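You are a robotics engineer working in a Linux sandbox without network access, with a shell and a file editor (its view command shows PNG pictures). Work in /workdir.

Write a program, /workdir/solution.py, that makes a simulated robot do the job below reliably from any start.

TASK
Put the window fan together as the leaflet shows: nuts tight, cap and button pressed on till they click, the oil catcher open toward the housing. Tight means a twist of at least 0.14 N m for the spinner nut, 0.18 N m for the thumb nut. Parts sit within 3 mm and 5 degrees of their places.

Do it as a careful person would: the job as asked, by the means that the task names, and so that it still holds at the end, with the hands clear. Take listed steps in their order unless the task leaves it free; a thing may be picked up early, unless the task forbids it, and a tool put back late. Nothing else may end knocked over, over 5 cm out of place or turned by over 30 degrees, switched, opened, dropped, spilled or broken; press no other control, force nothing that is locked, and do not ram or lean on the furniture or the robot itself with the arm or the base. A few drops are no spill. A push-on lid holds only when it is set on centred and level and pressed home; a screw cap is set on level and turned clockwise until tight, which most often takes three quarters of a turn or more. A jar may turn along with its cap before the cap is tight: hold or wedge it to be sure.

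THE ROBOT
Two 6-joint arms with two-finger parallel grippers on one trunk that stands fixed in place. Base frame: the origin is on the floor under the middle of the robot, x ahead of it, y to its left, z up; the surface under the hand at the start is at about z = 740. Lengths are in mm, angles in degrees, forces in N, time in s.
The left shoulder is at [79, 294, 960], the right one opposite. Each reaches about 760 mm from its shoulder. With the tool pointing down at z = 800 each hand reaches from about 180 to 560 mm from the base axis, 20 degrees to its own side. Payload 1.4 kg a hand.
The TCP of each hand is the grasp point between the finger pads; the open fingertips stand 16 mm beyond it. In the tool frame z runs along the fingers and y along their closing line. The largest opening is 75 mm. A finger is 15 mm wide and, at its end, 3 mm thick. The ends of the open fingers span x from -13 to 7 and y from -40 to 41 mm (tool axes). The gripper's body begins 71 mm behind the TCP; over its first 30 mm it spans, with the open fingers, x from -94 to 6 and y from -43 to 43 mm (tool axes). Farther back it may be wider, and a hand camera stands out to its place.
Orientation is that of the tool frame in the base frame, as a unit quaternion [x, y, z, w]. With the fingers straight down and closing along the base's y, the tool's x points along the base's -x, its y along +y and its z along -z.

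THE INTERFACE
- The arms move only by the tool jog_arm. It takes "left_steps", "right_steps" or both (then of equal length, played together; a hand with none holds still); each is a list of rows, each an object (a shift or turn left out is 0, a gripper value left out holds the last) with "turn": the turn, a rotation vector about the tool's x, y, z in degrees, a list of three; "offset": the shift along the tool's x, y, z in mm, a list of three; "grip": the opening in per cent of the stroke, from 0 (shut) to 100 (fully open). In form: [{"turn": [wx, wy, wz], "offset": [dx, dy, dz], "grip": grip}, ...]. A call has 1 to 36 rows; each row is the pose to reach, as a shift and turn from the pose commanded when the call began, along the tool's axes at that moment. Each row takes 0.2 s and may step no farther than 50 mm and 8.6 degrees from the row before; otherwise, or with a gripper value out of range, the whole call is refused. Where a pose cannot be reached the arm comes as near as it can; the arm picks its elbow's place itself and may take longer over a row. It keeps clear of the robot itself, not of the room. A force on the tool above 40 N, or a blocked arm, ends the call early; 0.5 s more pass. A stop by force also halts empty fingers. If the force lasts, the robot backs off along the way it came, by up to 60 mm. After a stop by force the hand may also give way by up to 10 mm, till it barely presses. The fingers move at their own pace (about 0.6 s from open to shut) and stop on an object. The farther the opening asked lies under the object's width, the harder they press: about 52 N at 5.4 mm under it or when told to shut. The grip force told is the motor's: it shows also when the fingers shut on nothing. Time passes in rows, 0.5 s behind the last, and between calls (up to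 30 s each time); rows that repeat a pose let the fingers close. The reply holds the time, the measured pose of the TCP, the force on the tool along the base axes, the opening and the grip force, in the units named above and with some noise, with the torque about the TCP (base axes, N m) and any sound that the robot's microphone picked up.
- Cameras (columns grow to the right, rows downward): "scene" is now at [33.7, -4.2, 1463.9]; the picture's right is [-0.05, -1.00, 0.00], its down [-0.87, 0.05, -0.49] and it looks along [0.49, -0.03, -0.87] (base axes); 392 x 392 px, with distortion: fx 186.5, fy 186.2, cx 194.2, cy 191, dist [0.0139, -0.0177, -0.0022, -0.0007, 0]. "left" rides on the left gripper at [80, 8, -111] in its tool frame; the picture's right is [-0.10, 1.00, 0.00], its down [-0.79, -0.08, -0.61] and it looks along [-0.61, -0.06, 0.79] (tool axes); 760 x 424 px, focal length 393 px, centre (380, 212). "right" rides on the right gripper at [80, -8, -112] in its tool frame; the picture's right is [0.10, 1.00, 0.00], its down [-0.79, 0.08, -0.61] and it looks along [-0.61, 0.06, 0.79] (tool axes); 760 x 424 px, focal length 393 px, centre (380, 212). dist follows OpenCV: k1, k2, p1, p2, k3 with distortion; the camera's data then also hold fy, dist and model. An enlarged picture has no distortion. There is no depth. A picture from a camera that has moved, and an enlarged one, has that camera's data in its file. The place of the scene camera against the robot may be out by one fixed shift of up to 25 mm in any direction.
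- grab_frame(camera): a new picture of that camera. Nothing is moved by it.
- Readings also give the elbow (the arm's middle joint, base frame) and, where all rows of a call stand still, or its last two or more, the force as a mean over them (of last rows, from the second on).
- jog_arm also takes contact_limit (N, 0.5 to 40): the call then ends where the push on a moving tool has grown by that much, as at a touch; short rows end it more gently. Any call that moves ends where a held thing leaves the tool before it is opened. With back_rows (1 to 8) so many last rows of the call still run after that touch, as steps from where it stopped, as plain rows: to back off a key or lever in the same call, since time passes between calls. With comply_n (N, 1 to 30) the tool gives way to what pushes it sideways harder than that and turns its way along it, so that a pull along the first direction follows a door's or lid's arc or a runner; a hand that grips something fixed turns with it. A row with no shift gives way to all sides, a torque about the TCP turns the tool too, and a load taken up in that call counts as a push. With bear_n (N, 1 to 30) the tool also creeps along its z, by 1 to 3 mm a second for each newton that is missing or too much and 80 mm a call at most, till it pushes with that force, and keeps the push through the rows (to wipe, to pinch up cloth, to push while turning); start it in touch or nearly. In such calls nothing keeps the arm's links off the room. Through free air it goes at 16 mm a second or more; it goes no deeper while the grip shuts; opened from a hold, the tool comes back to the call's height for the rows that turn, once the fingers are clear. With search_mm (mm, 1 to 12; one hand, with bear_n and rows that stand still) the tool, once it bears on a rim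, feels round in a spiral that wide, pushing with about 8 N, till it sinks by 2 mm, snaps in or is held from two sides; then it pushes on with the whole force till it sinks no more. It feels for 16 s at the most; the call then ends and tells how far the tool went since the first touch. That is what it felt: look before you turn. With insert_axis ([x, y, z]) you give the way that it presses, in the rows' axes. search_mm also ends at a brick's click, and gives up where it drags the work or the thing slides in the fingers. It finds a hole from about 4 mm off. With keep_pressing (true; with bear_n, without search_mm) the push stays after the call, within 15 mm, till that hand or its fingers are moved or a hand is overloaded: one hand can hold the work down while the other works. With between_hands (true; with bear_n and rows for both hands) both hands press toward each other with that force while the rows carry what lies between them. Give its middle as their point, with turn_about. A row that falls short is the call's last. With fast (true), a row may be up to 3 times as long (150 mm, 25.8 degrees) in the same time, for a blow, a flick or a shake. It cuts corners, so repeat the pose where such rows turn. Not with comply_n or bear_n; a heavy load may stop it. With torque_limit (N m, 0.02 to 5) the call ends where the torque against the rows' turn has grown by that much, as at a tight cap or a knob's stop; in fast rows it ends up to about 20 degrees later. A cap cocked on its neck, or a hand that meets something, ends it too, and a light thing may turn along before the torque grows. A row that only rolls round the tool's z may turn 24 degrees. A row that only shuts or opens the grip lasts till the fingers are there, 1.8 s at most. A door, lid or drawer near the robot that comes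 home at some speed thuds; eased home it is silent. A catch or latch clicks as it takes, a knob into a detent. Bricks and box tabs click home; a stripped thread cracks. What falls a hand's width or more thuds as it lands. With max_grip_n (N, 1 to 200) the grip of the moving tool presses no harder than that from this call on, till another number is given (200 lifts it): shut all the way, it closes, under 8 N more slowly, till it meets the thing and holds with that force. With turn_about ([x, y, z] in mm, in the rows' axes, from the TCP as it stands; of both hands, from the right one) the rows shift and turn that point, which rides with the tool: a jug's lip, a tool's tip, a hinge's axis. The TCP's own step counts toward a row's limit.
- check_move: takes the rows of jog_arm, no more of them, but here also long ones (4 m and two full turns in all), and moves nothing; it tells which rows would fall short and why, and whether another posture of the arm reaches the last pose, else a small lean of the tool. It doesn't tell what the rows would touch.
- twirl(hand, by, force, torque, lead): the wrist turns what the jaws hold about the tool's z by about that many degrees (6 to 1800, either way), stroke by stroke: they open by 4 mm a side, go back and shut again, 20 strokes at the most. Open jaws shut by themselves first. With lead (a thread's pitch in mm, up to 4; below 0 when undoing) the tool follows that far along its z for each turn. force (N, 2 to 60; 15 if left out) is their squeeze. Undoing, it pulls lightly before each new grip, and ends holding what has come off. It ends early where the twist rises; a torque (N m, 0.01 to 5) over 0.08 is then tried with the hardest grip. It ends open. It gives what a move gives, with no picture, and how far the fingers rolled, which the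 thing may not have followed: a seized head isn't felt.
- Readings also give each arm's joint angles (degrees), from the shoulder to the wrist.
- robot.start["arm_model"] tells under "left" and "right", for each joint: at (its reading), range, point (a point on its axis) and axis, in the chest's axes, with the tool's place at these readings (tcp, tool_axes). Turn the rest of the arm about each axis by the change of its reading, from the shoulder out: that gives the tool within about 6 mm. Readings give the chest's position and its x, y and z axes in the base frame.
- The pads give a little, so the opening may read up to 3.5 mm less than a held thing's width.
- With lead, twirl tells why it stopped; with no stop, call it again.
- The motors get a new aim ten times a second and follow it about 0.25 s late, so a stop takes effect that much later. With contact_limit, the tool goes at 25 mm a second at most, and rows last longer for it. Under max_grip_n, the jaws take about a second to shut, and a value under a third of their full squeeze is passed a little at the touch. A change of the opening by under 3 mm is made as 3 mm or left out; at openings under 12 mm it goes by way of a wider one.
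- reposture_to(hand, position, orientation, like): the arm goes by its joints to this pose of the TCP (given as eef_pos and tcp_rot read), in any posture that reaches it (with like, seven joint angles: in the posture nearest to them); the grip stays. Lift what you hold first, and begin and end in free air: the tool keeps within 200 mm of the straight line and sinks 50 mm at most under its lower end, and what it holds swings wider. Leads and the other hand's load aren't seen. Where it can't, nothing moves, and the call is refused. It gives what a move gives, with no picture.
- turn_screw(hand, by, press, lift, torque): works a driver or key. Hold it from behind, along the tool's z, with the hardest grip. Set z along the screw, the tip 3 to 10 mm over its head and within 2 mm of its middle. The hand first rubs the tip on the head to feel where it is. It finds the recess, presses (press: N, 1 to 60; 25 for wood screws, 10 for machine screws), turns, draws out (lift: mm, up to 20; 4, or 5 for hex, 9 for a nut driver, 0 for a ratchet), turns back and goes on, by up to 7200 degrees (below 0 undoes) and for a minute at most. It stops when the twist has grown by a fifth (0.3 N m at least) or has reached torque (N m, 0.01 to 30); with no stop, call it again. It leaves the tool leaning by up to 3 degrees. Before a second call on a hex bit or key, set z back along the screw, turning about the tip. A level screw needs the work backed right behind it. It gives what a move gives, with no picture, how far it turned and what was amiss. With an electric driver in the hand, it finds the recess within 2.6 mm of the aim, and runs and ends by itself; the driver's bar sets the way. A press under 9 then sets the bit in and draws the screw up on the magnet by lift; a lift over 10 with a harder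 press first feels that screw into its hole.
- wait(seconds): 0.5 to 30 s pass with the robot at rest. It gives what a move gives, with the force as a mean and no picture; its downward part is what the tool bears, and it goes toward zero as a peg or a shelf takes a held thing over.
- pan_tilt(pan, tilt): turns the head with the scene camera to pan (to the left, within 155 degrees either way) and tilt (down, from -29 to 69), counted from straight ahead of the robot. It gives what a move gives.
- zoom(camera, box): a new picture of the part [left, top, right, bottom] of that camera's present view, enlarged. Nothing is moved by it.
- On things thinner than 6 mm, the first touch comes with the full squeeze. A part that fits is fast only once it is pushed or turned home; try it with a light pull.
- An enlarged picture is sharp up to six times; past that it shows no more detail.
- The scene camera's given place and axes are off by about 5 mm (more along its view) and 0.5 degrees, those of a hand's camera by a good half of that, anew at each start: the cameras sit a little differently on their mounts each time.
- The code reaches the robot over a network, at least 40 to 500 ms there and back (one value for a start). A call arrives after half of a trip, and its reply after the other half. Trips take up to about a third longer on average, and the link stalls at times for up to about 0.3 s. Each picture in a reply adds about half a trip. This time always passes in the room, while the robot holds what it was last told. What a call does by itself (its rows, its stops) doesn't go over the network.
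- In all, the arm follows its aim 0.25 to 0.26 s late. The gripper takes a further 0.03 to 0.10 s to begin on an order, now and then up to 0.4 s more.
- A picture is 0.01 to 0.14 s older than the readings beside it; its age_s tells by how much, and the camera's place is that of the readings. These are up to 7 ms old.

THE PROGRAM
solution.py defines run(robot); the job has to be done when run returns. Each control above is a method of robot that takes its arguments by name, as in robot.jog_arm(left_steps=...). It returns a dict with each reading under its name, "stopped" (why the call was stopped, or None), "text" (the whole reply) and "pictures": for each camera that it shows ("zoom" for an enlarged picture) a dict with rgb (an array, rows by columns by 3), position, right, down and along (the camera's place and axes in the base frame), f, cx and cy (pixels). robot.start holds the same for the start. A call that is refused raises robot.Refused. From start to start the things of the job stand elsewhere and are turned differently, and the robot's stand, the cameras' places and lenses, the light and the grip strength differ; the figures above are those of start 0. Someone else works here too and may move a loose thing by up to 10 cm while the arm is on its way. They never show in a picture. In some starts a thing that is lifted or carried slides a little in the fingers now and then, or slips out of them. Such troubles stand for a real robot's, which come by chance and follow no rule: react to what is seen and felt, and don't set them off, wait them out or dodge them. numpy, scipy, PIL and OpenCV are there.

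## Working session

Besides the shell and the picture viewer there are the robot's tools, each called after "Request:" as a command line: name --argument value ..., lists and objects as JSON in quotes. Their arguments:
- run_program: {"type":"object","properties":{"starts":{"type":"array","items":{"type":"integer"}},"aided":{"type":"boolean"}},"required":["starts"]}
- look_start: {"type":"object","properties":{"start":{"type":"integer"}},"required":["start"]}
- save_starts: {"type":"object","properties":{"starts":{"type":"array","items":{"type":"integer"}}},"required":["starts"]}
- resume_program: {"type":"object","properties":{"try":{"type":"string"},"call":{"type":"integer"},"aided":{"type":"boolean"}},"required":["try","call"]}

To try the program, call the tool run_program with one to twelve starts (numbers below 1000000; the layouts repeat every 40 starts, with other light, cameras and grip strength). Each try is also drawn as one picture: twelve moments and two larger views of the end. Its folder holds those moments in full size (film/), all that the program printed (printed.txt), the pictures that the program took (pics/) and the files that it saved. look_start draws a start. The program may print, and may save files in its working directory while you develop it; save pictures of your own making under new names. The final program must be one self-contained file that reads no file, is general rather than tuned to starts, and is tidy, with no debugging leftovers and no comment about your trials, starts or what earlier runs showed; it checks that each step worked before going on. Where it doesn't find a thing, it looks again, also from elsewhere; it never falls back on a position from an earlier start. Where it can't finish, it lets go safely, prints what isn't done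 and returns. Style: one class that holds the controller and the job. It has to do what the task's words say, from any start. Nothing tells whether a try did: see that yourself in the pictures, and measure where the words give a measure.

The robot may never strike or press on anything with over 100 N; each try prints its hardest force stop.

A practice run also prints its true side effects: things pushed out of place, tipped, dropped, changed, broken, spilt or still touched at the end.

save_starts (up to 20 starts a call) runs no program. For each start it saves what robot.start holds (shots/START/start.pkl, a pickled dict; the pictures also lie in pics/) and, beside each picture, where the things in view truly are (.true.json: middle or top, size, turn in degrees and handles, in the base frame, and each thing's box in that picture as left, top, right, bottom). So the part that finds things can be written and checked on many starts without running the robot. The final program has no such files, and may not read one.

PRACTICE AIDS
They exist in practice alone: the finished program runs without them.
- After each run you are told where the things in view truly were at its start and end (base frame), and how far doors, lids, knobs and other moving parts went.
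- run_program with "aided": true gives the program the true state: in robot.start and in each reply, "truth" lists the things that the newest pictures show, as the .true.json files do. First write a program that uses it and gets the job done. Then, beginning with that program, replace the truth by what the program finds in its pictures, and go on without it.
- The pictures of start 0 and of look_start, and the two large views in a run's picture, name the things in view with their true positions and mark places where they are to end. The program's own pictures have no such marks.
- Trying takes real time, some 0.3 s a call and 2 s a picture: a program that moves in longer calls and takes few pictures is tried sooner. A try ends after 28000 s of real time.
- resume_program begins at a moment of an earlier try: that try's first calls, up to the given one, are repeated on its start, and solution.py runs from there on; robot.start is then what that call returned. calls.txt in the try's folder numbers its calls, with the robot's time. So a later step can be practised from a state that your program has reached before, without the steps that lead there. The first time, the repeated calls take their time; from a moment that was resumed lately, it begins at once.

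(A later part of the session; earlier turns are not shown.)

```bash
cd /workdir && cat src/f_look.py src/g_plan.py
```

```text
    # ------------------------------------------------------------ looking

    def zoom(self, name, whole, point, radius):
        """An enlarged picture of what lies within `radius` of a point; `whole` tells how that camera sees."""
        half = whole.size / whole.size[1] * np.clip(radius * pixels_per_mm(whole, point), whole.size[1] / 12, whole.size[1] / 2)
        if half[1] > 0.45 * whole.size[1]:
            return self.call("grab_frame", camera=name)["pictures"][name]
        middle = np.clip(project(whole, point), half, whole.size - half)
        return self.call("zoom", camera=name, box=np.r_[middle - half, middle + half].tolist())["pictures"]["zoom"]

    def scene_view(self, point, radius):
        view, whole = new_view(self.zoom("scene", self.overview, point, radius), self.scene), self.overview
        pixels = grid(*(range(5, size - 5, 6) for size in view.size))[None]
        gain = (sample(cv2.blur(view.rgb, (5, 5)), pixels) + 1) / (sample(whole.rgb, (pixels - view.centre) * whole.f / view.f + whole.centre) + 1)
        view.table = whole.table * np.median(gain[0], 0)
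        return view

    def hand_view(self, arm, point=UP, radius=1e4):
        camera = Record(pose=arm.tool @ true_mount(arm.hand, arm.errors))
        return new_view(self.zoom(arm.hand, new_view(self.robot.start["pictures"][arm.hand], camera), point, radius), camera)

    def screens(self, *without):
        """All that may hide an edge."""
        grippers = [Record(shape=gripper_shape(round(arm.held.width if arm.held else arm.opening)), pose=arm.tool) for arm in self.arms]
        return grippers + self.obstacles(*without, *self.fixtures, *self.boards)

    def levels(self, part, point, radius):
        """The heights of the surfaces all round a point."""
        heights = np.arange(TABLE + 130, TABLE - 1, -1.0)
        probes = circle(radius, 0, 12) + point * (1, 1, 0)
        under = [*self.boards, self.housing, *(other for other in self.parts if other.placed)]
        gaps = clearance(shifts((probes[:, None] + heights[:, None] * UP).reshape(-1, 3)), np.zeros((1, 4)),
                         [thing for thing in under if thing is not part and thing.pose is not None])
        return heights[(gaps.reshape(len(probes), -1) < 0.5).argmax(1)]

    def rests(self, part, point):
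        """The poses in which a part may lie where the scene camera sees a point, each with how far it may lean."""
        eye = self.scene.pose[:3, 3]
        flat = {level for level in {*self.levels(part, point, part.radius + 30), *self.levels(part, point, 3)}
                if level in self.levels(part, at_height(eye, point, level + part.middle[2]), 5)} or {TABLE}
        flat |= {BOARD_TOP + 8} if part.name == "red washer" else set()
        ground = self.levels(part, point, part.radius + 6)
        downhill = -unit((ground == BOARD_TOP) @ circle(1, 0, 12))
        for lying, lean in rest_turns(part):
            leaning = 0.01 < abs(lying[2, 2]) < 0.999
            if leaning and (TABLE not in ground or unit(lying[:2, 2]) @ downhill[:2] < 0.6):
                continue
            for level in {TABLE} if leaning else flat:
                middle = at_height(eye, point, level - carry(lying, part.body - part.middle)[:, 2].min())
                yield pose(middle) @ lying @ pose(-part.middle), lean

    def locate(self, view, part, rests, reach, tries):
        """Tries some poses of a part, shifted by up to `reach`, on a view; gives the best guess."""
        screens, moves, guesses = self.screens(part), flat_moves(reach, reach / 6), []
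        for T, lean in rests:
            move, score = best_move(view, Record(shape=part.shape, pose=T), moves, reach / 8, screens)
            spread = (reach, reach, 0.01 if part is self.housing else 1.5, lean, lean, 10)
            guesses.append((score, guess(part.shape, move @ T, spread, pose(carry(move @ T, part.middle)))))
        ranked = [option for _, option in sorted(guesses, key=lambda g: -g[0])]
        leans = [round(option.pose[2, 2], 3) for option in ranked]
        guesses = [option for k, option in enumerate(ranked) if k < tries or leans.index(leans[k]) == k]
        for option in guesses:
            fit([view], [option], np.array([5, 3, 2, 1.3, 1.1]) * (1.5 if part.band else 1), screens)
        guesses.sort(key=lambda g: -max(g.support, 1) * g.match * (1.0 if g.pose[2, 2] > 0.99 else 0.9))
        if view.size[0] > 400: D("  options", *[f"{angle(g.pose[:3, 2], UP):.0f}/{heading(g.pose[:3, 2]):.0f}:{g.support:.0f},{g.match:.2f}" for g in guesses[:3]], level=2)  #D
        return guesses[0]

    def survey(self, wanted):
        """Seeks things all over the table with the scene camera. What isn't found is left without a pose."""
        self.park()
        self.overview = new_view(self.call("grab_frame", camera="scene")["pictures"]["scene"], self.scene)
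        bare = project(self.overview, grid(range(220, 330, 10), range(-450, 450, 10), (TABLE,)))
        self.overview.table = np.median(sample(self.overview.rgb, bare[None])[0], 0)
        tiles = [self.scene_view(np.r_[xy, BOARD_TOP], 0.272 * carry(inverse(self.scene.pose), np.r_[xy, BOARD_TOP])[2]) for xy in TILES]
        self.chart = table_chart(tiles)
        for part in wanted:
            self.forget(part)
        if self.housing.pose is None or not self.watch_housing():
            self.find_housing(tiles)
        if not self.boards:
            self.calibrate_scene()
            self.chart = table_chart(tiles)
        for part in sorted(wanted, key=lambda p: -p.radius):
            self.find(part, tiles)

    @staticmethod
    def forget(part, doubt=False):
        """Drops a part's pose; with `doubt`, what is seen there is less likely to be taken for the part again."""
        if part.pose is not None:
            part.last, part.pose = carry(part.pose, part.middle), None
            part.doubts += [part.last] * doubt

    def odds(self, part, point):
        """How likely a part is to lie at a point, whatever shows there."""
        ahead, aside, _ = carry(inverse(self.fixtures[-1].pose), point) if self.boards else UP
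        return ((1.0 if ahead < 165 and abs(aside) < 480 else 0.3) * (1.5 if part.last is not None and np.linalg.norm(point - part.last) < 15 else 1)
                * 0.3 ** sum(np.linalg.norm(point - doubt) < 30 for doubt in part.doubts))

    def find(self, part, tiles):
        taken, best = covered(self.chart, self.obstacles(*self.boards, self.fixtures[0])), 0.0
        spots = list(likely_spots(self.chart, part, taken, 2 if part.band else 4))
        if part.last is not None:
            last = at_height(self.chart.eye, part.last, CHART_CORNER[2])
            spots = [last, *(spot for spot in spots if np.linalg.norm(spot - last) > 0.4 * min(part.radius, 30))]
        for spot in spots:
            view = max(tiles, key=lambda tile: margin(tile, project(tile, spot)))
            found = self.locate(view, part, self.rests(part, spot), 15 if part.band else part.radius / 2, 3)
            face = carry(found.pose, part.middle + part.face)
            cells = chart_cells(self.chart, face).clip(0, np.subtract(CHART_SIZE, 1))
            colour = (likeness(hues(view, project(view, face)[None])[0], part.colour) * (1 - 0.7 * taken[tuple(cells.T)])).mean()
            score = colour * found.match ** 2
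            D("  spot", part.name, spot[:2], "match", found.match, "colour", colour, level=2)  #D
            if score > 0.1 and score * self.odds(part, face.mean(0)) > best:
                best, part.pose = score * self.odds(part, face.mean(0)), found.pose
        D("found", part.name, best, WHERE(part), level=2 - (best < 0.3))  #D

    def find_housing(self, tiles):
        self.set_housing(None)
        self.find(self.housing, tiles)
        require(self.housing.pose is not None, "the housing isn't to be seen")
        view, housing = self.seek_flat(self.housing, 160, 10)
        if not self.boards:
            fit([view], [housing], (6, 4, 2), cameras=[self.scene])
        options = [guess(housing.shape, housing.pose @ turn(z=a), ON_TABLE) for a in range(0, 360, 90)]
        for option in options:
            fit([view], [option], (3, 2))
        self.set_housing(max(options, key=lambda g: g.support).pose)

    def inspect(self, arm, part):
        """Looks closely at a lying part with a hand's camera."""
        middle = carry(part.pose, part.middle)
        view = self.hand_view(arm, middle, 45 if part.name == "fan wheel" else 1.5 * part.radius + 14)
        rests = [(part.pose, 3.0), *(() if part.band else self.rests(part, middle))]
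        found = self.locate(view, part, rests, 12 if part.name == "fan wheel" else 8, 6)
        SHOW(view, [found], "inspect")  #D
        if found.match > 0.55:
            part.pose = like(part, found.pose, part.pose)
        else:
            self.forget(part, doubt=True)
        D("inspect", part.name, found.match, WHERE(part))  #D
        require(part.pose is not None, "it isn't where it was")

    def held_guess(self, arm):
        return guess(arm.held.shape, arm.held.pose, (4, 0.7, 4, 2, 10, 2), arm.tool @ pose(PAD_POINT))

    def measure_grasp(self, arm):
        """Sees how a part sits in the fingers; tells whether it is still there."""
        part = arm.held
        view, screens = self.hand_view(arm, carry(part.pose, part.middle), 1.3 * part.radius + 10), self.screens(part)[:2]
        options = [self.held_guess(arm) for _ in range(3)]
        for option, tilt in zip(options, (0, -12, 12)):
            option.first = option.pose = option.frame @ turn(y=tilt) @ inverse(option.frame) @ option.pose
            fit([view], [option], (6, 4, 2.5, 1.5, 1, 0.6), screens)
        found = max(options, key=lambda g: g.support)
        SHOW(view, [found], "held")  #D
        D("held", part.name, found.match, to_six(inverse(found.frame) @ found.pose @ inverse(part.pose) @ found.frame), arm.opening)  #D
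        if found.match > 0.5:
            part.pose, arm.grasp = found.pose, inverse(arm.tool) @ found.pose
        return found.match > 0.5

    def sight_fan(self, arm, part, option):
        """Sees a part and the fan together. Fits the guess of the part; gives its seat as this arm sees it, or None."""
        middle, seat = carry(option.pose, part.middle), self.housing.pose @ part.seat
        mouth = carry(seat, part.middle * (part.turns == 4)) + UP * part.engage
        views = [self.hand_view(arm)] + [self.hand_view(arm, (mouth + middle) / 2, part.radius + 24) for _ in range(not part.band)]
        things = [self.housing, *(other for other in self.parts if other.placed and other.turns == 2 and other is not part)]
        screens, whole = self.screens(part, *things), Record(shape=things[-1].shape, pose=things[-1].pose)
        fits = []
        for move in (np.eye(4), best_move(views[0], whole, flat_moves(12, 1.5), 1.5, [*screens, option])[0]):
            guesses = [guess(thing.shape, move @ thing.pose, (3, 3, 1, 0.2, 0.2, 1), pose(mouth)) for thing in things]
            fits.append([*guesses, guess(option.shape, option.first, option.spread, option.frame)])
            fit(views, fits[-1], (5, 3, 2, 1.3, 1), screens)
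        *guesses, found = max(fits, key=lambda guesses: sum(g.support for g in guesses))
        base = guesses[-1 if part.name == "guard cap" else 0]
        for k, view in enumerate(views): SHOW(view, [found, *guesses], f"seat{k}")  #D
        D(" seat", *[x for g, t in zip(guesses, things) for x in (t.name[-5:], g.match, int(g.seen), to_six(pose(-mouth) @ g.pose @ inverse(t.pose) @ pose(mouth))[[0, 1, 2, 5]].round(1))], "part", found.match, found.step.round(1))  #D
        base, thing = max(zip(guesses, things), key=lambda pair: pair[0].match + 0.25 * (pair[0] is base))
        if base.seen < 25:
            return found, seat
        return found, base.pose @ inverse(thing.pose) @ seat if base.match > 0.5 else None

    def seek_flat(self, thing, radius, reach):
        """Finds something that lies flat on the table within `reach` of where it is thought to be; gives view and guess."""
        view, screens = self.scene_view(carry(thing.pose, thing.middle), radius + reach), self.screens(thing)
        options = [Record(shape=thing.shape, pose=thing.pose @ turn(z=a)) for a in np.arange(-reach, reach + 1, 5) * 0.3]
        (move, _), option = max(((best_move(view, o, flat_moves(reach, 3), 2.5, screens), o) for o in options), key=lambda m: m[0][1])
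        found = guess(thing.shape, move @ option.pose, ON_TABLE)
        fit([view], [found], (7, 5, 3, 2), screens)
        SHOW(view, [found], "flat")  #D
        return view, found

    def board_spots(self):
        """About where the board on either side of the housing lies."""
        wood = likeness(self.chart.hues, BOARD_COLOUR)
        size = tuple(int(2 * half / CHART_STEP) for half in BOARD_HALF[::-1])
        score = 2 * cv2.blur(wood, size) - 1.2 * cv2.blur(wood, (size[0] + 20, size[1] + 20))
        for side in (1, -1):
            beside = np.abs(self.chart.points[..., 1] - self.housing.pose[1, 3] - 300 * side) < 130
            yield shift(*self.chart.points[beside][score[beside].argmax()][:2], TABLE)

    # ------------------------------------------------------------ calibrating

    def calibrate_scene(self):
        """Corrects the scene camera's height and lean by the housing and the boards, which lie flat on the table."""
        view, housing = self.seek_flat(self.housing, 160, 10)
        shape = add_box(new_shape(6.0), (*-BOARD_HALF, 0), (*BOARD_HALF, BOARD_TOP - TABLE), 1.0)
        views, boards = zip(*(self.seek_flat(Record(shape=shape, pose=T, middle=UP), 175, 45) for T in self.board_spots()))
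        fit([view, *views], [housing, *boards], (6, 4, 3, 2), cameras=[self.scene])
        self.housing.pose, self.boards = housing.pose, [Record(shape=shape, pose=board.pose, home=board.pose, middle=UP) for board in boards]
        leaflet = add_solid(new_shape(), corners((BOARD_HALF[0] + 10, -225, 0), (BOARD_HALF[0] + 150, 225, 330)))
        self.fixtures.append(Record(shape=leaflet, pose=between(boards[0].pose, boards[1].pose, 0.5)))
        D("scene", np.array([b.match for b in boards]), self.scene.step, housing.match, WHERE(self.housing, True))  #D

    def watch_housing(self, reach=10):
        """Finds the housing anew near where it was."""
        found = self.seek_flat(self.housing, 150, reach)[1]
        if found.match > 0.6:
            self.set_housing(found.pose)
        D("watch", found.match, WHERE(self.housing))  #D
        return found.match > 0.6

    def set_housing(self, T):
        self.housing.pose = T
        for part in self.parts:
            if part.placed:
                part.pose = None if T is None else T @ part.seat

    def calibrate_mount(self, arm):
        """Finds how the hand's camera sits by the outline of the open fingers."""
        view = self.hand_view(arm)
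        view.camera = guess(None, view.camera.pose, ERROR_SPREAD[12:], view.camera.pose)
        fingers = guess(gripper_shape(STROKE, solid=False), arm.tool, [0.001] * 6)
        fit([view], [fingers], (9, 6, 4, 2, 1, 1), cameras=[view.camera])
        if fingers.match > 0.6:
            arm.errors[12:] = view.camera.step
        arm.mount = arm.errors[12:].copy(), np.array([0.6, 0.6, 0.6, 0.25, 0.25, 0.25] if fingers.match > 0.6 else ERROR_SPREAD[12:])
        D("mount", arm.hand, view.camera.step, fingers.match)  #D

    def viewpoints(self, arm, count):
        """Tool poses from which the hand's camera sees the housing, in postures as unlike as may be."""
        target, mount = carry(self.housing.pose, UP * HOUSING_TOP), true_mount(arm.hand, arm.errors)
        bearing, tools = heading(target - arm_base(arm.hand)), []
        for yaw, tilt, lean, distance in grid(range(-90, 91, 30), (-20, 0, 20, 35), (-20, 0, 20), (240, 310)):
            T = tool_down(bearing + yaw, tilt) @ turn(x=lean)
            tools.append(pose(target - carry(T @ mount, distance * unit((0, -0.2, 1)))) @ T)
        tools = np.array(tools)
        joints, spare = self.reach(arm, tools)
        free = (spare > 14) & (clearance(tools, gripper_balls(STROKE), self.obstacles(), 40) > 38)
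        tools, joints = tools[free], joints[free] / (1, 1, 1.5, 1, 0.7, 2)
        used = [sighting.bent / (1, 1, 1.5, 1, 0.7, 2) for sighting in arm.sightings]
        for _ in range(count):
            apart = np.linalg.norm(joints[:, None] - (used or [joints.mean(0)]), axis=2).min(1)
            choice = apart.argmax() if used else apart.argmin()
            used.append(joints[choice])
            yield tools[choice]

    def calibrate_arm(self, arm, count):
        """Looks at the housing from several postures and fits the arm's errors to where its camera truly was."""
        self.make_way(arm)
        for tool in self.viewpoints(arm, count):
            self.travel(arm, tool, STROKE)
            view, screens = self.hand_view(arm), self.screens(self.housing)[:2]
            housing, eye = guess(self.housing.shape, self.housing.pose, [1] * 6), view.camera.pose
            span = np.linspace(-1, 1, 25) * (12 if len(arm.sightings) < 3 else 4)
            moves = np.array([eye @ turn(*angles) @ inverse(eye) for angles in grid(span, span, span[6:19:3])])
            housing = guess(housing.shape, best_move(view, housing, moves, span[-1] / 4, screens)[0] @ housing.pose, (15, 15, 15, 4, 4, 4))
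            fit([view], [housing], (12, 9, 6, 4, 2, 1.5), screens)
            SHOW(view, [housing], "cal")  #D
            D("  sight", arm.hand, arm.links, "match", housing.match, housing.seen, to_six(inverse(self.housing.pose) @ housing.pose), level=2)  #D
            if housing.match > 0.65:
                frame = pose(housing.pose[:3, 3])
                arm.sightings.append(Record(bent=arm.links + sag(arm.hand, arm.links), seen=inverse(eye) @ frame,
                                            truly=self.housing.pose @ inverse(housing.pose) @ frame,
                                            weights=np.linalg.inv(np.linalg.cholesky(np.linalg.inv(housing.information) + np.diag(SIGHTING_NOISE ** 2)))))
                self.fit_errors(arm)

    def fit_errors(self, arm):
        def misses(errors):
            mount, (fitted, spread) = true_mount(arm.hand, errors), arm.mount
            at_start = true_tool(arm.hand, arm.first, errors)[:3, 3] - arm_frames(arm.hand, arm.first)[-1][:3, 3]
            pads = inverse(mount)[:3, 3] - inverse(true_mount(arm.hand, np.r_[errors[:12], fitted]))[:3, 3]
            rows = [s.weights @ to_six(inverse(s.truly) @ true_tool(arm.hand, s.bent, errors) @ mount @ s.seen) for s in arm.sightings]
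            rows = [row / (1 + row @ row / 40) ** 0.25 for row in rows]
            return np.concatenate([(errors - USUAL_ERRORS) / ERROR_SPREAD, at_start / 10, 2 * pads / spread[:3],
                                   (errors[15:] - fitted[3:]) / spread[3:], *rows])

        result = least_squares(misses, arm.errors, x_scale=ERROR_SPREAD, method="lm", max_nfev=120)
        arm.errors = result.x
        arm.tool = self.tool_at(arm, arm.links)
        D("  errors", arm.errors, "chi", np.sqrt((result.fun[27:] ** 2).mean()), level=2)  #D

    # ------------------------------------------------------------ choosing grasps

    def awkwardness(self, arm, tools, opening, things, rise):
        """A cost for each tool pose, reached from `rise` above: it grows with lean, and near joint limits and things."""
        shape, tools = tools.shape[:-2], tools.reshape(-1, 4, 4)
        cost = np.full(len(tools), np.inf)
        keep = np.flatnonzero((tools[:, 2, 2] < -0.45) & (np.abs(tools[:, 2, 1]) < 0.55))
        low = tools[keep]
        high = shifts(rise * way_off(low)) @ low
        joints, spare = self.reach(arm, low)
        spare, across = np.minimum(spare, self.reach(arm, high)[1]), (-SIDE[arm.hand] * joints[:, 0] - 45).clip(0)
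        keep, low, high, spare, across = (a[spare > 6] for a in (keep, low, high, spare, across))
        gap = clearance(low, gripper_balls(opening), things, 5.0)
        keep, low, high, spare, across, gap = (a[gap > 0.8] for a in (keep, low, high, spare, across, gap))
        gap = np.minimum(gap, clearance(high, gripper_balls(opening), self.fixtures, 5.0)).clip(0.01)
        lean = np.degrees(np.arccos(-low[:, 2, 2].clip(-1, 1)))
        cost[keep] = (lean / 30) ** 2 + lean / 60 + 8 * np.abs(low[:, 2, 1]) + 12 / spare + 3 / gap + across / 20
        return cost.reshape(shape)

    def hidden_share(self, arm, part, tools):
        """How much of a lying part other things hide from the camera of a hand that is about to take it."""
        eyes = (shifts(HOVER * way_off(tools)) @ tools @ true_mount(arm.hand, arm.errors))[:, :3, 3]
        frames = [(thing.shape, inverse(thing.pose)) for thing in self.obstacles(part, *self.boards, *self.fixtures)]
        return np.mean([np.any([hidden(shape, carry(T, point), carry(T, eyes)) for shape, T in frames], 0)
                        for point in carry(part.pose, part.middle) + circle(part.radius, 0, 6)], 0)

    def station(self, part, T, seated=False):
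        """For a pose of a part: what each way of holding it costs there, by arm, and the tool pose that does so."""
        tools, things = T @ grasps_of(part), [*self.obstacles(part), Record(shape=part.shape, pose=T)]
        opening, rise = (part.width + 8, part.engage + 22) if seated else (part.width + 12, HOVER)
        cost = np.array([self.awkwardness(arm, tools, opening, things, rise) for arm in self.arms])
        cost += 0.12 * (part.grips[:, 2] - part.grips[:, 2].min())[:, None, None, None]
        if T is part.pose and not part.band:
            for arm, costs in zip(self.arms, cost):
                costs[np.isfinite(costs)] += 8 * self.hidden_share(arm, part, tools[np.isfinite(costs)])
        if seated and isinstance(part.fastening, float):
            cost = np.mean([np.roll(cost, k, 3) for k in range(7)], 0)
        best = cost.argmin(3)[:, :, :, None]
        return Record(cost=np.take_along_axis(cost, best, 3) * (2 if seated and part.fastening else 1), seated=seated,
                      tools=np.take_along_axis(tools[None], best[..., None, None], 3))

    def free_spots(self, part):
        """Where a part may be put down: one place near it and one that both arms reach."""
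        spots, size = [], np.linalg.norm(part.body[:, :2], axis=1).max()
        bare = cv2.blur(np.maximum(*(likeness(self.chart.hues, colour) for colour in (TABLE_COLOUR, BOARD_COLOUR))), (41, 41))
        points = grid(range(230, 520, 30), range(-480, 481, 30), (BOARD_TOP + 6,))
        rim = np.r_[circle(size, 0), circle(size / 2, 0, 12), circle(0, 0, 1)]
        room = clearance(shifts(points + 100 * UP), np.c_[rim, np.zeros(len(rim))],
                         [Record(shape=t.shape, pose=shift(z=100) @ t.pose) for t in self.obstacles(part, *self.boards)], 70)
        for point, free in zip(points[room > 20], room[room > 20]):
            inside = max((BOARD_HALF - np.abs(carry(inverse(board.pose), point)[:2])).min() for board in self.boards)
            if inside > 45 or inside < -part.radius - 25 and bare[tuple(chart_cells(self.chart, point))] > 0.3:
                spots.append((np.r_[point[:2], BOARD_TOP if inside > 0 else TABLE], 70 - min(free, 1.5 * abs(inside))))
        def stretch(spot):
            return [max(0, abs(np.linalg.norm((spot - arm_base(hand))[:2]) - 330) - 50) for hand in SIDE]
        for trouble in (lambda spot: min(stretch(spot)) + 0.2 * np.linalg.norm(spot - part.pose[:3, 3]), lambda spot: max(stretch(spot))):
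            if spots:
                yield min(spots, key=lambda s: trouble(s[0]) + 2 * s[1])[0]

    def plan(self, part):
        """The next carry of a part: to its seat or, to take it anew, to a free spot. Gives the arm and both tool poses."""
        start, goal = self.station(part, part.pose), self.station(part, self.housing.pose @ part.seat, True)
        best, stations = ((start.cost + goal.cost).min(), goal), []
        upright = [turn(z=a) for a in range(0, 360 // part.turns, 45)]
        for lyings, good in ((upright, 11), ([] if part.band else [turn(z=a) @ turn(y=90) for a in range(0, 360, 45)], 40)):
            if best[0] < good:
                break
            for spot, lying in itertools.product(self.free_spots(part), lyings):
                middle = spot - UP * carry(lying, part.body - part.middle)[:, 2].min()
                stations.append(self.station(part, pose(middle) @ lying @ pose(-part.middle)))
            drops = [self.leaning(station) for station in stations] if not part.band else stations
            rest = np.array([(station.cost + goal.cost).min() for station in stations])
            rest = [min(own, *((station.cost + drop.cost).min() + other for drop, other in zip(drops, rest)))
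                    for station, own in zip(stations, rest)]
            best = min([best, *(((start.cost + drop.cost).min() + own, drop) for drop, own in zip(drops, rest))], key=lambda b: b[0])
        D("plan", part.name, best[0], "direct", (start.cost + goal.cost).min(), "pick", start.cost.min(), "place", goal.cost.min(), best[1].seated)  #D
        if not np.isfinite(best[0]):
            self.forget(part, doubt=True)
            raise RuntimeError("no hand can take it as it lies")
        way = np.unravel_index((start.cost + best[1].cost).argmin(), start.cost.shape)
        D("  way", self.arms[way[0]].hand, part.grips[way[1]], way[2] * 5 - 180, self.reach(self.arms[way[0]], start.tools[way])[0].round(), self.reach(self.arms[way[0]], best[1].tools[way])[0].round())  #D
        return Record(arm=self.arms[way[0]], grasp=inverse(part.pose) @ start.tools[way], end=best[1].tools[way], seated=best[1].seated)

    @staticmethod
    def leaning(station):
        """The same station for a small part that may be let go leaning a little, and settles by itself."""
        costs = np.array([np.roll(station.cost, k, 2) + abs(k) for k in range(-2, 3)])
        tools, best = np.array([np.roll(station.tools, k, 2) for k in range(-2, 3)]), costs.argmin(0)[None]
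        return Record(cost=costs.min(0), tools=np.take_along_axis(tools, best[..., None, None], 0)[0], seated=False)

    def stroke_for(self, part):
        """The arm and the tool poses, 10 degrees apart, for a long clockwise stroke round a nut that is nearly home."""
        tools, best = (self.housing.pose @ part.seat @ grasps_of(part))[:, 36:46, ::-1, 0], (-np.inf, None, None)
        for arm in self.arms:
            costs = self.awkwardness(arm, tools, part.width + 9, self.obstacles(part), 25)
            for ring, cost in zip(tools.reshape(-1, 36, 4, 4), costs.reshape(-1, 36)):
                for first, count in itertools.product(np.flatnonzero(np.isfinite(cost)), range(5, 23)):
                    run = np.arange(first, first + count) % 36
                    merit = -40 / count - cost[run].max()
                    if merit > best[0]:
                        best = merit, arm, ring[run]
        require(best[1], "no hand can turn it")
        return best[1:]
```

```bash
cd /workdir && cat src/h_work.py src/i_job.py
```

```text
    # ------------------------------------------------------------ bringing things within reach

    def shove(self, arm, way, length, force, bearing=0.0):
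        """Moves the tool against a drag, which it takes to be `force` at first, while it bears down with `bearing`."""
        start, done, load = arm.tool, 0.0, push(force * way - bearing * UP)
        with contextlib.suppress(RuntimeError):
            for _ in range(int(length / 10) + 6):
                self.move(arm, pose(way * min(done + 20, length)) @ start, load, 5)
                done = way @ (carry(arm.tool, PAD_POINT) - carry(start, PAD_POINT))
                D("  shove", done, load[:3], arm.links - arm.planned, G.r[arm.hand + "_contact_force"], level=2)  #D
                if done > length - 3:
                    break
                lags = self.strains(arm, arm.links)[:, :2] / FRICTION_LAG[:, None]
                load[:2] += 0.8 * np.linalg.lstsq(lags, (arm.planned - arm.links) / FRICTION_LAG, rcond=None)[0]
                load[:2] *= 20 / max(20, np.linalg.norm(load[:2]))
        self.move(arm, pose(way * done) @ start)
        return done

    def easiest(self, tools, move, opening):
        """Of some tool poses that are to be shifted by `move`: the cost, the arm and the pose of the easiest."""
        costs = np.array([self.awkwardness(arm, tools, opening, self.obstacles(), 40)
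                          + 0.3 * self.awkwardness(arm, pose(move + 30 * unit(move)) @ tools, opening, self.fixtures, 40)
                          for arm in self.arms])
        arm, tool = np.unravel_index(costs.argmin(), costs.shape)
        return costs.min(), self.arms[arm], tools[tool]

    def draw_housing(self):
        """Draws the housing to where all its seats are in reach, by its shaft or the near wall of its bore."""
        for _ in range(4):
            middle = self.housing.pose[:3, 3]
            move = np.array([410 + 60 * self.housing.pose[0, 1], self.fixtures[1].pose[1, 3], middle[2]]) - middle
            if np.abs(move / (14, 30, 1)).max() < 1:
                return
            way = unit(move)
            holds = np.array([pose(middle + way * out + UP * height) @ tool_down(yaw, tilt)
                              for yaw, tilt in grid(range(-30, 31, 10), range(0, 55, 5))
                              for out, height in ((0, 66), *((out, 40) for out in (35, 45, 55) if way[0] < -0.8))])
            for length in np.linalg.norm(move) * np.array([1, 0.7, 0.4]):
                cost, arm, hold = self.easiest(holds, way * length, 22)
                if np.isfinite(cost):
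                    break
            require(np.isfinite(cost), "the housing is out of reach")
            slack = np.argmax(clearance(shifts(np.outer(range(60), way)) @ hold, gripper_balls(0), [self.housing]) < 0)
            D("hook", arm.hand, cost, self.reach(arm, hold)[0].round(), slack, length)  #D
            self.make_way(arm)
            self.travel(arm, shift(z=40) @ hold, 22)
            self.move(arm, hold)
            self.grip(arm, 0)
            self.move(arm, pose(way * slack) @ hold, pace=4)
            moved = pose(way * self.shove(arm, way, length, 8.0))
            self.set_housing(moved @ self.housing.pose)
            self.move(arm, moved @ hold)
            self.grip(arm, 22)
            self.move(arm, shift(z=50) @ moved @ hold)
            self.park()
            self.watch_housing(40)
            self.survey([part for part in self.parts if not part.placed])

    def slide_board(self, board, goal):
        """Slides a board to a place, with the shut fingers bearing on it."""
        move = np.r_[goal - board.pose[:2, 3], 0]
        way, things = unit(move), self.obstacles(*self.boards)
        spots = [pose(np.r_[board.pose[:2, 3], BOARD_TOP + 20] + (-out, side, 0)) @ tool_down(yaw, tilt)
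                 for out, side, yaw, tilt in grid((60, 90, 120), (-25, 0, 25), range(-60, 61, 30), range(0, 50, 10))]
        spots = np.array(spots)[clearance(np.array(spots), gripper_balls(0), things) > 8]
        require(len(spots), "there is no room to slide the board")
        cost, arm, spot = self.easiest(spots, move, 0)
        require(np.isfinite(cost), "the board is out of reach")
        self.make_way(arm)
        self.travel(arm, shift(z=25) @ spot, 0)
        self.move(arm, shift(z=-8) @ spot, pace=4)
        self.move(arm, arm.tool, push(-14 * UP))
        board.pose = pose(way * self.shove(arm, way, np.linalg.norm(move), 6.0, 14.0)) @ board.pose
        self.move(arm, shift(z=40) @ arm.tool)
        self.park()
        found = self.seek_flat(board, 175, 60)[1]
        board.pose = found.pose
        D("board", found.match, board.pose[:2, 3] - goal, heading(board.pose[:3, 0]))  #D

    def bring_in_reach(self, part):
        """Slides a board nearer if a part lies too far out on it; tells whether it did."""
        for board in self.boards:
            on_it = (np.abs(carry(inverse(board.pose), part.pose[:3, 3])[:2]) < BOARD_HALF + 10).all()
            if on_it and part.pose[0, 3] > 650 and self.station(part, part.pose).cost.min() > 7:
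                self.slide_board(board, board.pose[:2, 3] - (35, 0))
                self.survey([other for other in self.parts if not other.placed])
                return True
        return False

    def put_boards_back(self):
        """Slides a board back that is too far from its place; tells whether none was."""
        for board in self.boards:
            if np.linalg.norm(board.pose[:2, 3] - board.home[:2, 3]) > 42:
                self.slide_board(board, board.home[:2, 3] - (15, 0))
                return False
        return True

    # ------------------------------------------------------------ handling

    def approach(self, part):
        """Brings a hand over a part and looks, till what it sees suits its plan; gives that plan."""
        for _ in range(4):
            plan = self.plan(part)
            arm, tool = plan.arm, part.pose @ plan.grasp
            self.make_way(arm)
            self.travel(arm, pose(HOVER * way_off(tool)) @ tool, part.width + 14)
            self.trim(arm)
            self.inspect(arm, part)
            change = to_six(inverse(tool) @ part.pose @ plan.grasp)
            room = clearance((part.pose @ plan.grasp)[None], gripper_balls(part.width + 12), self.obstacles(part))
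            if np.linalg.norm(change[:3]) < 15 and np.linalg.norm(change[3:]) < 8 and room > -1:
                return plan
        raise RuntimeError("it isn't clear how it lies")

    def pick(self, part):
        """Takes a part up; gives the plan for carrying it."""
        plan = self.approach(part)
        arm, tool = plan.arm, part.pose @ plan.grasp
        self.settle(arm, pose(16 * way_off(tool)) @ tool, 2.5)
        self.settle(arm, tool, 2.0)
        self.grip(arm, 0)
        D(" gripped", arm.opening, to_six(inverse(tool) @ arm.tool).round(1))  #D
        arm.held, arm.taken_at, arm.grasp = part, tool, inverse(tool) @ pose(tool[:3, 3] - arm.tool[:3, 3]) @ part.pose
        arm.grasp[1, 3] = inverse(plan.grasp)[1, 3]
        require(self.holds(arm), "the fingers missed it")
        self.move(arm, shift(z=25) @ tool, pace=5)
        require(self.holds(arm) and self.height(arm, tool) > 8 and self.measure_grasp(arm), "it didn't come up well")
        return plan

    @staticmethod
    def holds(arm):
        return max(arm.held.width - 5, 0.6) < arm.opening < arm.held.width + 3

    def let_go(self, arm, rise=35):
        """Opens the fingers a little and draws them off upward."""
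        part, tool = arm.held, arm.tool
        arm.lead, arm.bias = np.zeros((2, 6))
        arm.planned = arm.links
        self.follow(arm, [arm.links])
        arm.held = None
        self.grip(arm, part.width + 9)
        self.move(arm, pose(rise * way_off(tool)) @ tool, pace=6)

    def put_down(self, arm, tool):
        self.travel(arm, shift(z=20) @ tool)
        self.move(arm, shift(z=-3) @ tool, pace=4)
        self.let_go(arm)

    @staticmethod
    def height(arm, goal):
        return (carry(arm.tool, PAD_POINT) - carry(goal, PAD_POINT))[2]

    def jiggle(self, arm, force):
        """Tugs what the tool holds to and fro, one way after another."""
        aim, strains = arm.planned + arm.bias + arm.strain, self.strains(arm, arm.links)
        twist = 0.07 * force * (arm.held.turns < 5)
        tugs = [push(force * turn(z=a)[:3, 0], twist * way) for a, way in zip((0, 180, 300, 120, 240, 60), (1, -1, -1, 1, 1, -1))]
        self.drive(arm, [aim + strains @ tug for tug in (*tugs, NO_LOAD) for _ in range(2)])

    def lower(self, arm, goal, floor):
        """Lowers a held part till it is `floor` mm over its seat, jiggling it where it catches; tells whether it got there."""
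        mouth, clicks, forces = arm.held.engage, self.clicks, [1.2, 2.0, 3.0, 3.5, 4.0, 4.5]
        aim = height = self.height(arm, goal)
        while height > floor and self.clicks == clicks:
            aim = max(aim - (5 if height > mouth - 3 else 12), min(floor - 3, aim - 2))
            self.move(arm, shift(z=aim) @ goal, pace=3)
            before, height = height, self.height(arm, goal)
            D("  lower", aim, height, to_six(inverse(goal @ arm.grasp) @ arm.held.pose).round(1), TRUEZ(arm.held))  #D
            while height > max(floor, aim + 5, before - 1):
                if not self.holds(arm) or len(forces) < (6 if height > mouth - 2.5 else 1):
                    return False
                aim = height - 5.5
                self.move(arm, shift(z=aim) @ goal)
                self.jiggle(arm, forces.pop(0))
                before, height = height, self.height(arm, goal)
                D("  jiggle", height, to_six(inverse(goal @ arm.grasp) @ arm.held.pose).round(1), TRUEZ(arm.held))  #D
        return True

    def aim_at_seat(self, arm, goal):
        """Looks at the held part and the fan; gives the tool's pose for the part at home."""
        part = arm.held
        require(self.holds(arm), "it slipped out of the fingers")
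        held, seat = self.sight_fan(arm, part, self.held_guess(arm))
        require(seat is not None, "the fan isn't where it was")
        if held.match > 0.55:
            part.pose, arm.grasp = held.pose, inverse(arm.tool) @ held.pose
        else:
            require(self.measure_grasp(arm), "it has shifted in the fingers")
        return like(part, seat, goal @ arm.grasp) @ inverse(arm.grasp)

    def set_on(self, arm, tool):
        """Sets the held part on its seat or, if it is to be fastened, as far on as it goes freely."""
        part = arm.held
        mouth = np.c_[STUDS, (37, 37)] if part.turns == 2 else corners((-25, -25, 0), (25, 25, 26)) if part.turns == 4 else np.zeros((1, 3))
        goal = like(part, self.housing.pose @ part.seat, tool @ arm.grasp) @ inverse(arm.grasp)
        self.travel(arm, shift(z=part.engage + 20) @ goal)
        self.trim(arm)
        goal = self.aim_at_seat(arm, goal)
        for offset in np.r_[np.zeros((3, 3)), circle(1.5, 0, 5), circle(2.8, 0, 6)]:
            self.settle(arm, shift(z=part.engage + 9) @ goal, 2.5, carry(arm.grasp, mouth))
            goal = pose(offset) @ self.aim_at_seat(arm, goal)
            self.settle(arm, shift(z=part.engage + 3) @ goal, 1.0, carry(arm.grasp, mouth))
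            if self.lower(arm, goal, part.engage - 3 if part.fastening else 1.2):
                if part.fastening == "click":
                    self.press(arm, (8, 16))
                elif part.fastening:
                    self.move(arm, goal, pace=3)
                    self.jiggle(arm, 1.2)
                    D("  nut on", self.height(arm, goal), TRUEZ(part))  #D
                self.let_go(arm, 25)
                return
        raise RuntimeError("it doesn't go on")

    def sight_seated(self, arm, part):
        """Looks at a part on the fan; gives how high it sits over its seat (infinite if it isn't on it), and that seat."""
        found, seat = self.sight_fan(arm, part, guess(part.shape, part.pose, (2, 2, 4, 2, 2, 2), pose(carry(part.pose, part.middle))))
        if seat is None or found.match < 0.5:
            return np.inf, None
        off = carry(found.pose, part.middle) - carry(seat, part.middle)
        part.pose = self.housing.pose @ part.seat @ inverse(seat) @ found.pose
        if part.turns > 4 and not part.band:
            sight = unit(found.pose[:3, 3] - (arm.tool @ true_mount(arm.hand, arm.errors))[:3, 3])
            off -= sight * (off[:2] @ sight[:2]) / (sight[:2] @ sight[:2] + 0.2)
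        turned = np.linalg.norm(to_six(inverse(like(part, seat, found.pose)) @ found.pose)[3:])
        D(" gap", off.round(1), turned, TRUEZ(part))  #D
        return off[2] if np.linalg.norm(off[:2]) < 4 and turned < 6 else np.inf, seat

    def check_seat(self, arm, part, allowed):
        """Sees that a part sits no more than `allowed` mm over its seat, if need be from other sides; gives gap and seat."""
        tool, seen = arm.tool, False
        for swerve in (0, 35, -35):
            look = shift(z=10) @ about(part.pose[:3, 3], turn(z=swerve)) @ tool
            if swerve:
                if not np.isfinite(self.awkwardness(arm, look[None], arm.opening, self.obstacles(), 0)):
                    continue
                self.travel(arm, look)
            gap, seat = self.sight_seated(arm, part)
            if gap < allowed:
                return gap, seat
            seen |= seat is not None
        if not seen:
            part.placed = False
            self.forget(part)
        raise RuntimeError("it doesn't sit on its seat")

    # ------------------------------------------------------------ fastening

    def press(self, arm, forces):
        """Bears down where the tool stands, ever harder, till something clicks."""
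        tool = arm.tool
        for force in forces:
            if not self.clicks:
                self.follow(arm, [self.links_for(arm, shift(z=self.height(arm, tool) - 2) @ tool)] * 4, push(-force * UP))
                D("  press", force, to_six(inverse(tool) @ arm.tool).round(1), G.r[arm.hand + "_contact_force"])  #D

    def press_home(self, part):
        """Presses on a part with the shut fingers till it clicks."""
        top = carry(part.pose, 2 * part.middle)
        tools = np.array([pose(top + 8 * UP) @ tool_down(yaw, tilt) @ shift(-1, 0, -16)
                          for yaw, tilt in grid(range(-180, 180, 20), range(0, 35, 5))])
        cost, arm, tool = self.easiest(tools, -UP, 4)
        require(np.isfinite(cost), "no hand can press it")
        self.make_way(arm)
        self.travel(arm, shift(z=15) @ tool, 4)
        self.settle(arm, tool, 1.5)
        self.move(arm, shift(z=-12) @ tool, pace=3)
        self.press(arm, (12, 18, 23, 27, 31))
        self.move(arm, shift(z=-8) @ tool)
        self.move(arm, shift(z=15) @ tool)
        self.grip(arm, part.width + 14)
        require(self.clicks, "it doesn't click")
        return arm

    def twist(self, arm, axis):
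        """The clockwise torque on a nut: the lesser of what the wrist tells and of what the joints' trailing shows."""
        rates = self.links_for(arm, about(axis, turn(z=-1)) @ arm.tool) - self.links_for(arm, arm.tool)
        return min((arm.planned - arm.links) / SERVO_GIVE @ rates, arm.twist)

    def screw_home(self, part):
        """Spins a nut down with a light grip, stroke by stroke, and tightens it with a firm one."""
        arm, stroke = self.stroke_for(part)
        axis, middle, turned = (self.housing.pose @ part.seat)[:3, 3], len(stroke) // 2 - 1, 0
        D("stroke", arm.hand, len(stroke), angle(stroke[0][:3, 2], -UP))  #D
        self.make_way(arm)
        self.travel(arm, shift(z=28) @ stroke[middle], part.width + 12)
        gap, seat = self.check_seat(arm, part, part.engage)
        stroke, axis, gap, at = pose(seat[:3, 3] - axis) @ stroke, seat[:3, 3], np.clip(gap, 0, 7), middle
        for _ in range(1 + 400 // len(stroke)):
            rise = shift(z=max(gap - turned / 320, 0))
            self.regrip(arm, part, rise @ stroke[at::-1], 15)
            at, snug = 0, False
            for batch in np.array_split(range(1, len(stroke)), 1 + len(stroke) // 13):
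                free = self.follow(arm, [self.links_for(arm, shift(z=-2) @ rise @ stroke[k]) for k in batch], fast=True, torque_limit=0.2)
                at = np.argmin([angle(T[:3, 0], arm.tool[:3, 0]) for T in stroke])
                D("  spin", turned + 10 * at, free, self.twist(arm, axis), G.r[arm.hand + "_wrist_torque"][2], self.height(arm, stroke[at]), TRUEZ(part), level=2)  #D
                snug = not free or self.twist(arm, axis) > 0.17
                if snug:
                    break
            turned += 10 * at
            if snug:
                self.regrip(arm, part, rise @ stroke[np.linspace(at, middle, abs(at - middle) + 1, dtype=int)], 200)
                start, at = arm.tool, middle + 2
                for degrees in range(2, 22, 2):
                    self.move(arm, about(axis, turn(z=-degrees)) @ start)
                    D("  tighten", degrees, self.twist(arm, axis), G.r[arm.hand + "_wrist_torque"][2], TRUEZ(part))  #D
                    if degrees > 4 and self.twist(arm, axis) > part.fastening + TIGHTER:
                        arm.held, arm.grasp = part, inverse(arm.tool) @ self.housing.pose @ part.seat
                        self.let_go(arm, 25)
                        return arm
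        raise RuntimeError("it doesn't get tight")

    def regrip(self, arm, part, tools, squeeze):
        """Lets go of a nut, goes round it by some poses and takes it again."""
        self.grip(arm, part.width + 10)
        self.move(arm, tools[0])
        self.follow(arm, [self.links_for(arm, T) for T in tools], fast=True)
        self.grip(arm, 0, squeeze)
        require(abs(arm.opening - part.width) < 4, "the fingers missed it")

    # ------------------------------------------------------------ the job

    def get_ready(self):
        """Finds everything, calibrates the arms and draws the housing within reach."""
        if self.scene is None:
            self.call("pan_tilt", pan=0, tilt=60)
            picture = self.call("grab_frame", camera="scene")["pictures"]["scene"]
            self.scene = guess(None, given_pose(picture), (0.01, 0.01, 15, 0.6, 0.6, 0.01))
            self.park()
            for arm in self.arms:
                self.calibrate_mount(arm)
        self.survey(self.parts)
        for arm in self.arms:
            self.calibrate_arm(arm, 5 - len(arm.sightings))
            require(len(arm.sightings) >= 4, "a hand's camera doesn't find the housing")
        self.draw_housing()
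        for arm in self.arms[::-1]:
            self.calibrate_arm(arm, 8 - len(arm.sightings))
        return True

    def advance(self, part):
        """Takes a part one step nearer to being fitted; tells whether it is."""
        if not part.placed:
            if part.pose is None:
                self.survey([other for other in self.parts if not other.placed])
                require(part.pose is not None, "it isn't to be seen")
            if self.bring_in_reach(part):
                return False
            plan = self.pick(part)
            arm, self.clicks = plan.arm, 0
            if not plan.seated:
                self.put_down(arm, plan.end)
                return False
            self.watch_housing()
            self.set_on(arm, plan.end)
            self.check_seat(arm, part, part.engage if part.fastening else SEATED)
            part.placed = True
        if part.fastening and not (part.fastening == "click" and self.clicks):
            self.check_seat(self.press_home(part) if part.fastening == "click" else self.screw_home(part), part, SEATED)
        part.pose = self.housing.pose @ part.seat
        return True

    def back_off(self):
        """Puts back what a hand still holds and frees both hands."""
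        for arm in self.arms:
            part = arm.held
            with contextlib.suppress(RuntimeError):
                if part and self.holds(arm):
                    self.move(arm, shift(z=20 + part.engage * (arm.tool[2, 3] > arm.taken_at[2, 3] + 5)) @ arm.tool, pace=5)
                    self.put_down(arm, arm.taken_at)
            if arm.held:
                arm.held = None
                self.forget(part)
            with contextlib.suppress(RuntimeError):
                if arm.tool[2, 3] < TABLE + 170:
                    self.grip(arm, arm.opening + 9)
                    self.move(arm, shift(z=50) @ arm.tool)

    def persist(self, step, *arguments):
        """Repeats a step till it tells that it is done, backing off after each trouble."""
        troubles = ["it takes too many moves"]
        for _ in range(2 * ATTEMPTS):
            try:
                if step(*arguments):
                    return
            except RuntimeError as trouble:
                troubles.append(str(trouble))
                D("TROUBLE", trouble)  #D
                self.back_off()
                if len(troubles) > ATTEMPTS:
                    break
        raise RuntimeError(troubles[-1])

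    def assemble(self):
        try:
            self.persist(self.get_ready)
            for part in self.parts:
                self.persist(self.advance, part)
                part.done = True
                D("DONE", part.name, TRUEZ(part), "t", G.t)  #D
            print("The fan is put together.")
            self.persist(self.put_boards_back)
        except RuntimeError as trouble:
            print(f"Not done: {', '.join(part.name for part in self.parts if not part.done)}. With the first of these, {trouble}.")
        for arm in self.arms * 2:
            with contextlib.suppress(RuntimeError):
                self.park(arm)


def run(robot):
    FanAssembly(robot).assemble()
```

```bash
cd /workdir && cat dev/dbg.py dev/main.py tools/build.sh tools/s.sh tools/l.sh tools/tr.py tools/sub.py
```

```text
# ---- dev only
import pickle as _pk, os as _os, time as _time, traceback as _tb
np.set_printoptions(precision=2,suppress=True,linewidth=250)
G=Record(n=0,t=0,truth={},off=np.eye(4),f=None,log=None,level=2,show=True,dir='.',replay=False)
def D(*a,level=1):
    if G.f is None: G.f=open(G.dir+'/dbg.txt','w')
    print(f'{G.n}'+'.'*(level-1),*[f'{x:.2f}' if isinstance(x,(float,np.floating)) else ' '.join(str(x).split()).replace('[ ','[') if isinstance(x,np.ndarray) else x for x in a],file=G.f); G.f.flush()
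def SHOW(view,things,tag):
    if not G.show: return
    im=np.ascontiguousarray(view.rgb[...,::-1].astype(np.uint8))
    for t,c in zip(things,((0,0,255),(0,200,0),(255,0,255),(255,100,0))*9):
        for u in traced(view,t)[1]: cv2.circle(im,(int(u[0]*16),int(u[1]*16)),12,c,-1,cv2.LINE_AA,4)
    cv2.imwrite(f'{G.dir}/o{G.n:04d}_{tag}.jpg',im)
def WHERE(part,gauge=False):
    if part.pose is None: return 'NONE'
    H=part.name=='housing'; T=part.pose@pose((0,-21,59.5) if H else part.middle); ts=G.truth.get('window fan housing' if H else part.name)
    s=f'{T[:3,3].round(1)} tilt {angle(T[:3,2],UP):.0f} dir {heading(T[:3,2]):.0f} yaw {heading(T[:3,0]):.1f}'
    if ts:
        t=min(ts,key=lambda t:np.linalg.norm(t['centre']-T[:3,3]))
        if gauge: G.off=pose((*t['centre'][:2],0))@turn(z=wrap(t['yaw']-heading(T[:3,0]))*.5)@pose((*-T[:2,3],0))
        s+=f" | err {(carry(G.off,T[:3,3])-t['centre']).round(1)} tilt {t['tilt']} yaw {t['yaw']}"
    return ' '.join(s.split())
def _note(r):
    G.t=r.get('t',G.t); by={}
    if 'left_eef_pos' in r: G.r=r
    for t in r.get('truth') or (): by.setdefault(t['name'],[]).append(t)
    for k,v in by.items():
        if k=='thumb nut' and len(v)==1: v=v+sorted(G.truth.get(k,[]),key=lambda t:-np.linalg.norm(np.subtract(t['centre'],v[0]['centre'])))[:1]
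        G.truth[k]=v
def _pack(r):
    r=dict(r); r['pictures']={k:{**v,'rgb':cv2.imencode('.png',np.asarray(v['rgb']),[cv2.IMWRITE_PNG_COMPRESSION,1])[1].tobytes()} for k,v in r.get('pictures',{}).items()}; return r
class Rec:
    def __init__(s,robot):
        s.robot=robot; s.start=robot.start; s.Refused=robot.Refused; G.log=open('log.pkl','wb'); _pk.dump(('start',{},_pack(robot.start)),G.log); _note(robot.start)
    def __getattr__(s,name):
        def f(**kw):
            G.n+=1
            try: r=getattr(s.robot,name)(**kw)
            except s.Refused as e: _pk.dump((name,kw,str(e)),G.log); D('REFUSED',name,e); raise
            _pk.dump((name,kw,_pack(r)),G.log); G.log.flush(); _note(r); _os.path.exists('/workdir/tmp/STOP') and 1/0
            if name not in('zoom','grab_frame','check_move'):
                x=[l for l in r['text'].split('\n') if l.split(':')[0] not in s.start and 'allow a turn' not in l and 'mean force' not in l and 'stops so far' not in l]
                if x: D('TEXT',x)
            return r
        return f
def TRUEZ(part):
    ts=G.truth.get(part.name); h=G.truth.get('window fan housing')
    if not ts or not h: return ''
    H=pose((*h[0]['centre'][:2],745))@turn(z=h[0]['yaw'])@shift(y=21); c=carry(H@part.seat,part.middle); t=min(ts,key=lambda t:np.linalg.norm(t['centre']-c))
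    return f"T{(t['centre']-c).round().astype(int).tolist()}/{t['tilt']}/{t['yaw']:.0f}".replace(' ','')
def run(robot):
  try:
    s=FanAssembly(robot if G.replay else Rec(robot)); G.s=s; s.assemble()
    v=s.scene_view(s.housing.pose[:3,3]+60*UP,160); SHOW(v,[],'end'); D('END',*[TRUEZ(p) for p in s.parts])
  except Exception: D(_tb.format_exc())
#!/bin/bash
# build.sh final | build.sh dev/xx.py
cd /workdir
if [ "$1" = final ]; then cat src/*.py | grep -v '#D$' > solution.py; else cat src/*.py dev/dbg.py ${1:-dev/main.py} > solution.py; fi
python -m py_compile solution.py && wc -l solution.py
#!/bin/bash
# s.sh run : short summary of each start
for d in /workdir/runs/$1_start*; do echo "== $(basename $d) $(grep DONE $d/dbg.txt | awk '{printf "%s ",$1}')"; grep -E 'TROUBLE|TEXT|Error|TIGHT|board|REFUSED|^[0-9]* found|line ' $d/dbg.txt | grep -v -E 'heard: (snap|click).\]|torque grew' | cut -c1-${2:-170} | head -${3:-14}; grep END $d/dbg.txt | sed -E 's#/-?[0-9]+( |$)# #g'; done
#!/bin/bash
# l.sh run start from to [all]
awk -v a=$3 -v b=$4 '$1+0>=a && $1+0<=b' /workdir/runs/$1_start$2/dbg.txt | if [ -z "$5" ]; then grep -v '^[0-9]*\.'; else cat; fi | cut -c1-170
# tr.py run start from to hand [part] : readings per call
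import sys; sys.path.insert(0,'/workdir/tools')
from replay import entries
exec(''.join(open('/workdir/src/'+f).read() for f in ('a_geo.py','b_shape.py','c_things.py')))
np.set_printoptions(precision=1,suppress=True,linewidth=200)
run,st,a,b,h=sys.argv[1:6]; part=sys.argv[6:]
for n,(name,kw,r) in enumerate(entries(f'/workdir/runs/{run}_start{st}')):
    if n>int(b): break
    if n>=int(a) and not isinstance(r,str) and h+'_eef_pos' in r:
        T=pose(r[h+'_eef_pos'],Rotation.from_quat(r[h+'_tcp_rot']).as_matrix()); rows=kw.get(h+'_steps',[])
        t=[(t['centre'],t['tilt'],t['yaw']) for t in r.get('truth',[]) if t['name'] in part]
        print(' '.join(str(x) for x in (n,name[:3],len(rows),carry(T,PAD_POINT),arm_joints(h,T)[0],'F',r[h+'_contact_force'],'w',r[h+'_grip_width'],t)).replace('  ',' ').replace('  ',' ').replace('.0,',',').replace('.0]',']'))
# usage from python: from sub import sub ; sub(file, old, new)
def sub(f,old,new):
    f='/workdir/src/'+f if '/' not in f else f
    s=open(f).read(); assert s.count(old)==1,(f,s.count(old),old[:80]); open(f,'w').write(s.replace(old,new))
def fn(f,name,new):
    "replace a whole def"
    import re
    f='/workdir/src/'+f; s=open(f).read(); m=re.search(r'^( *)(@staticmethod\n *)?def '+name+r'\(.*\n((\1 .*|)\n)*',s,re.M); assert m,name
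    old=m.group(0); tail=old[len(old.rstrip('\n')):]
    open(f,'w').write(s[:m.start()]+(new.strip('\n')+tail if new.strip() else '')+s[m.end():])
```

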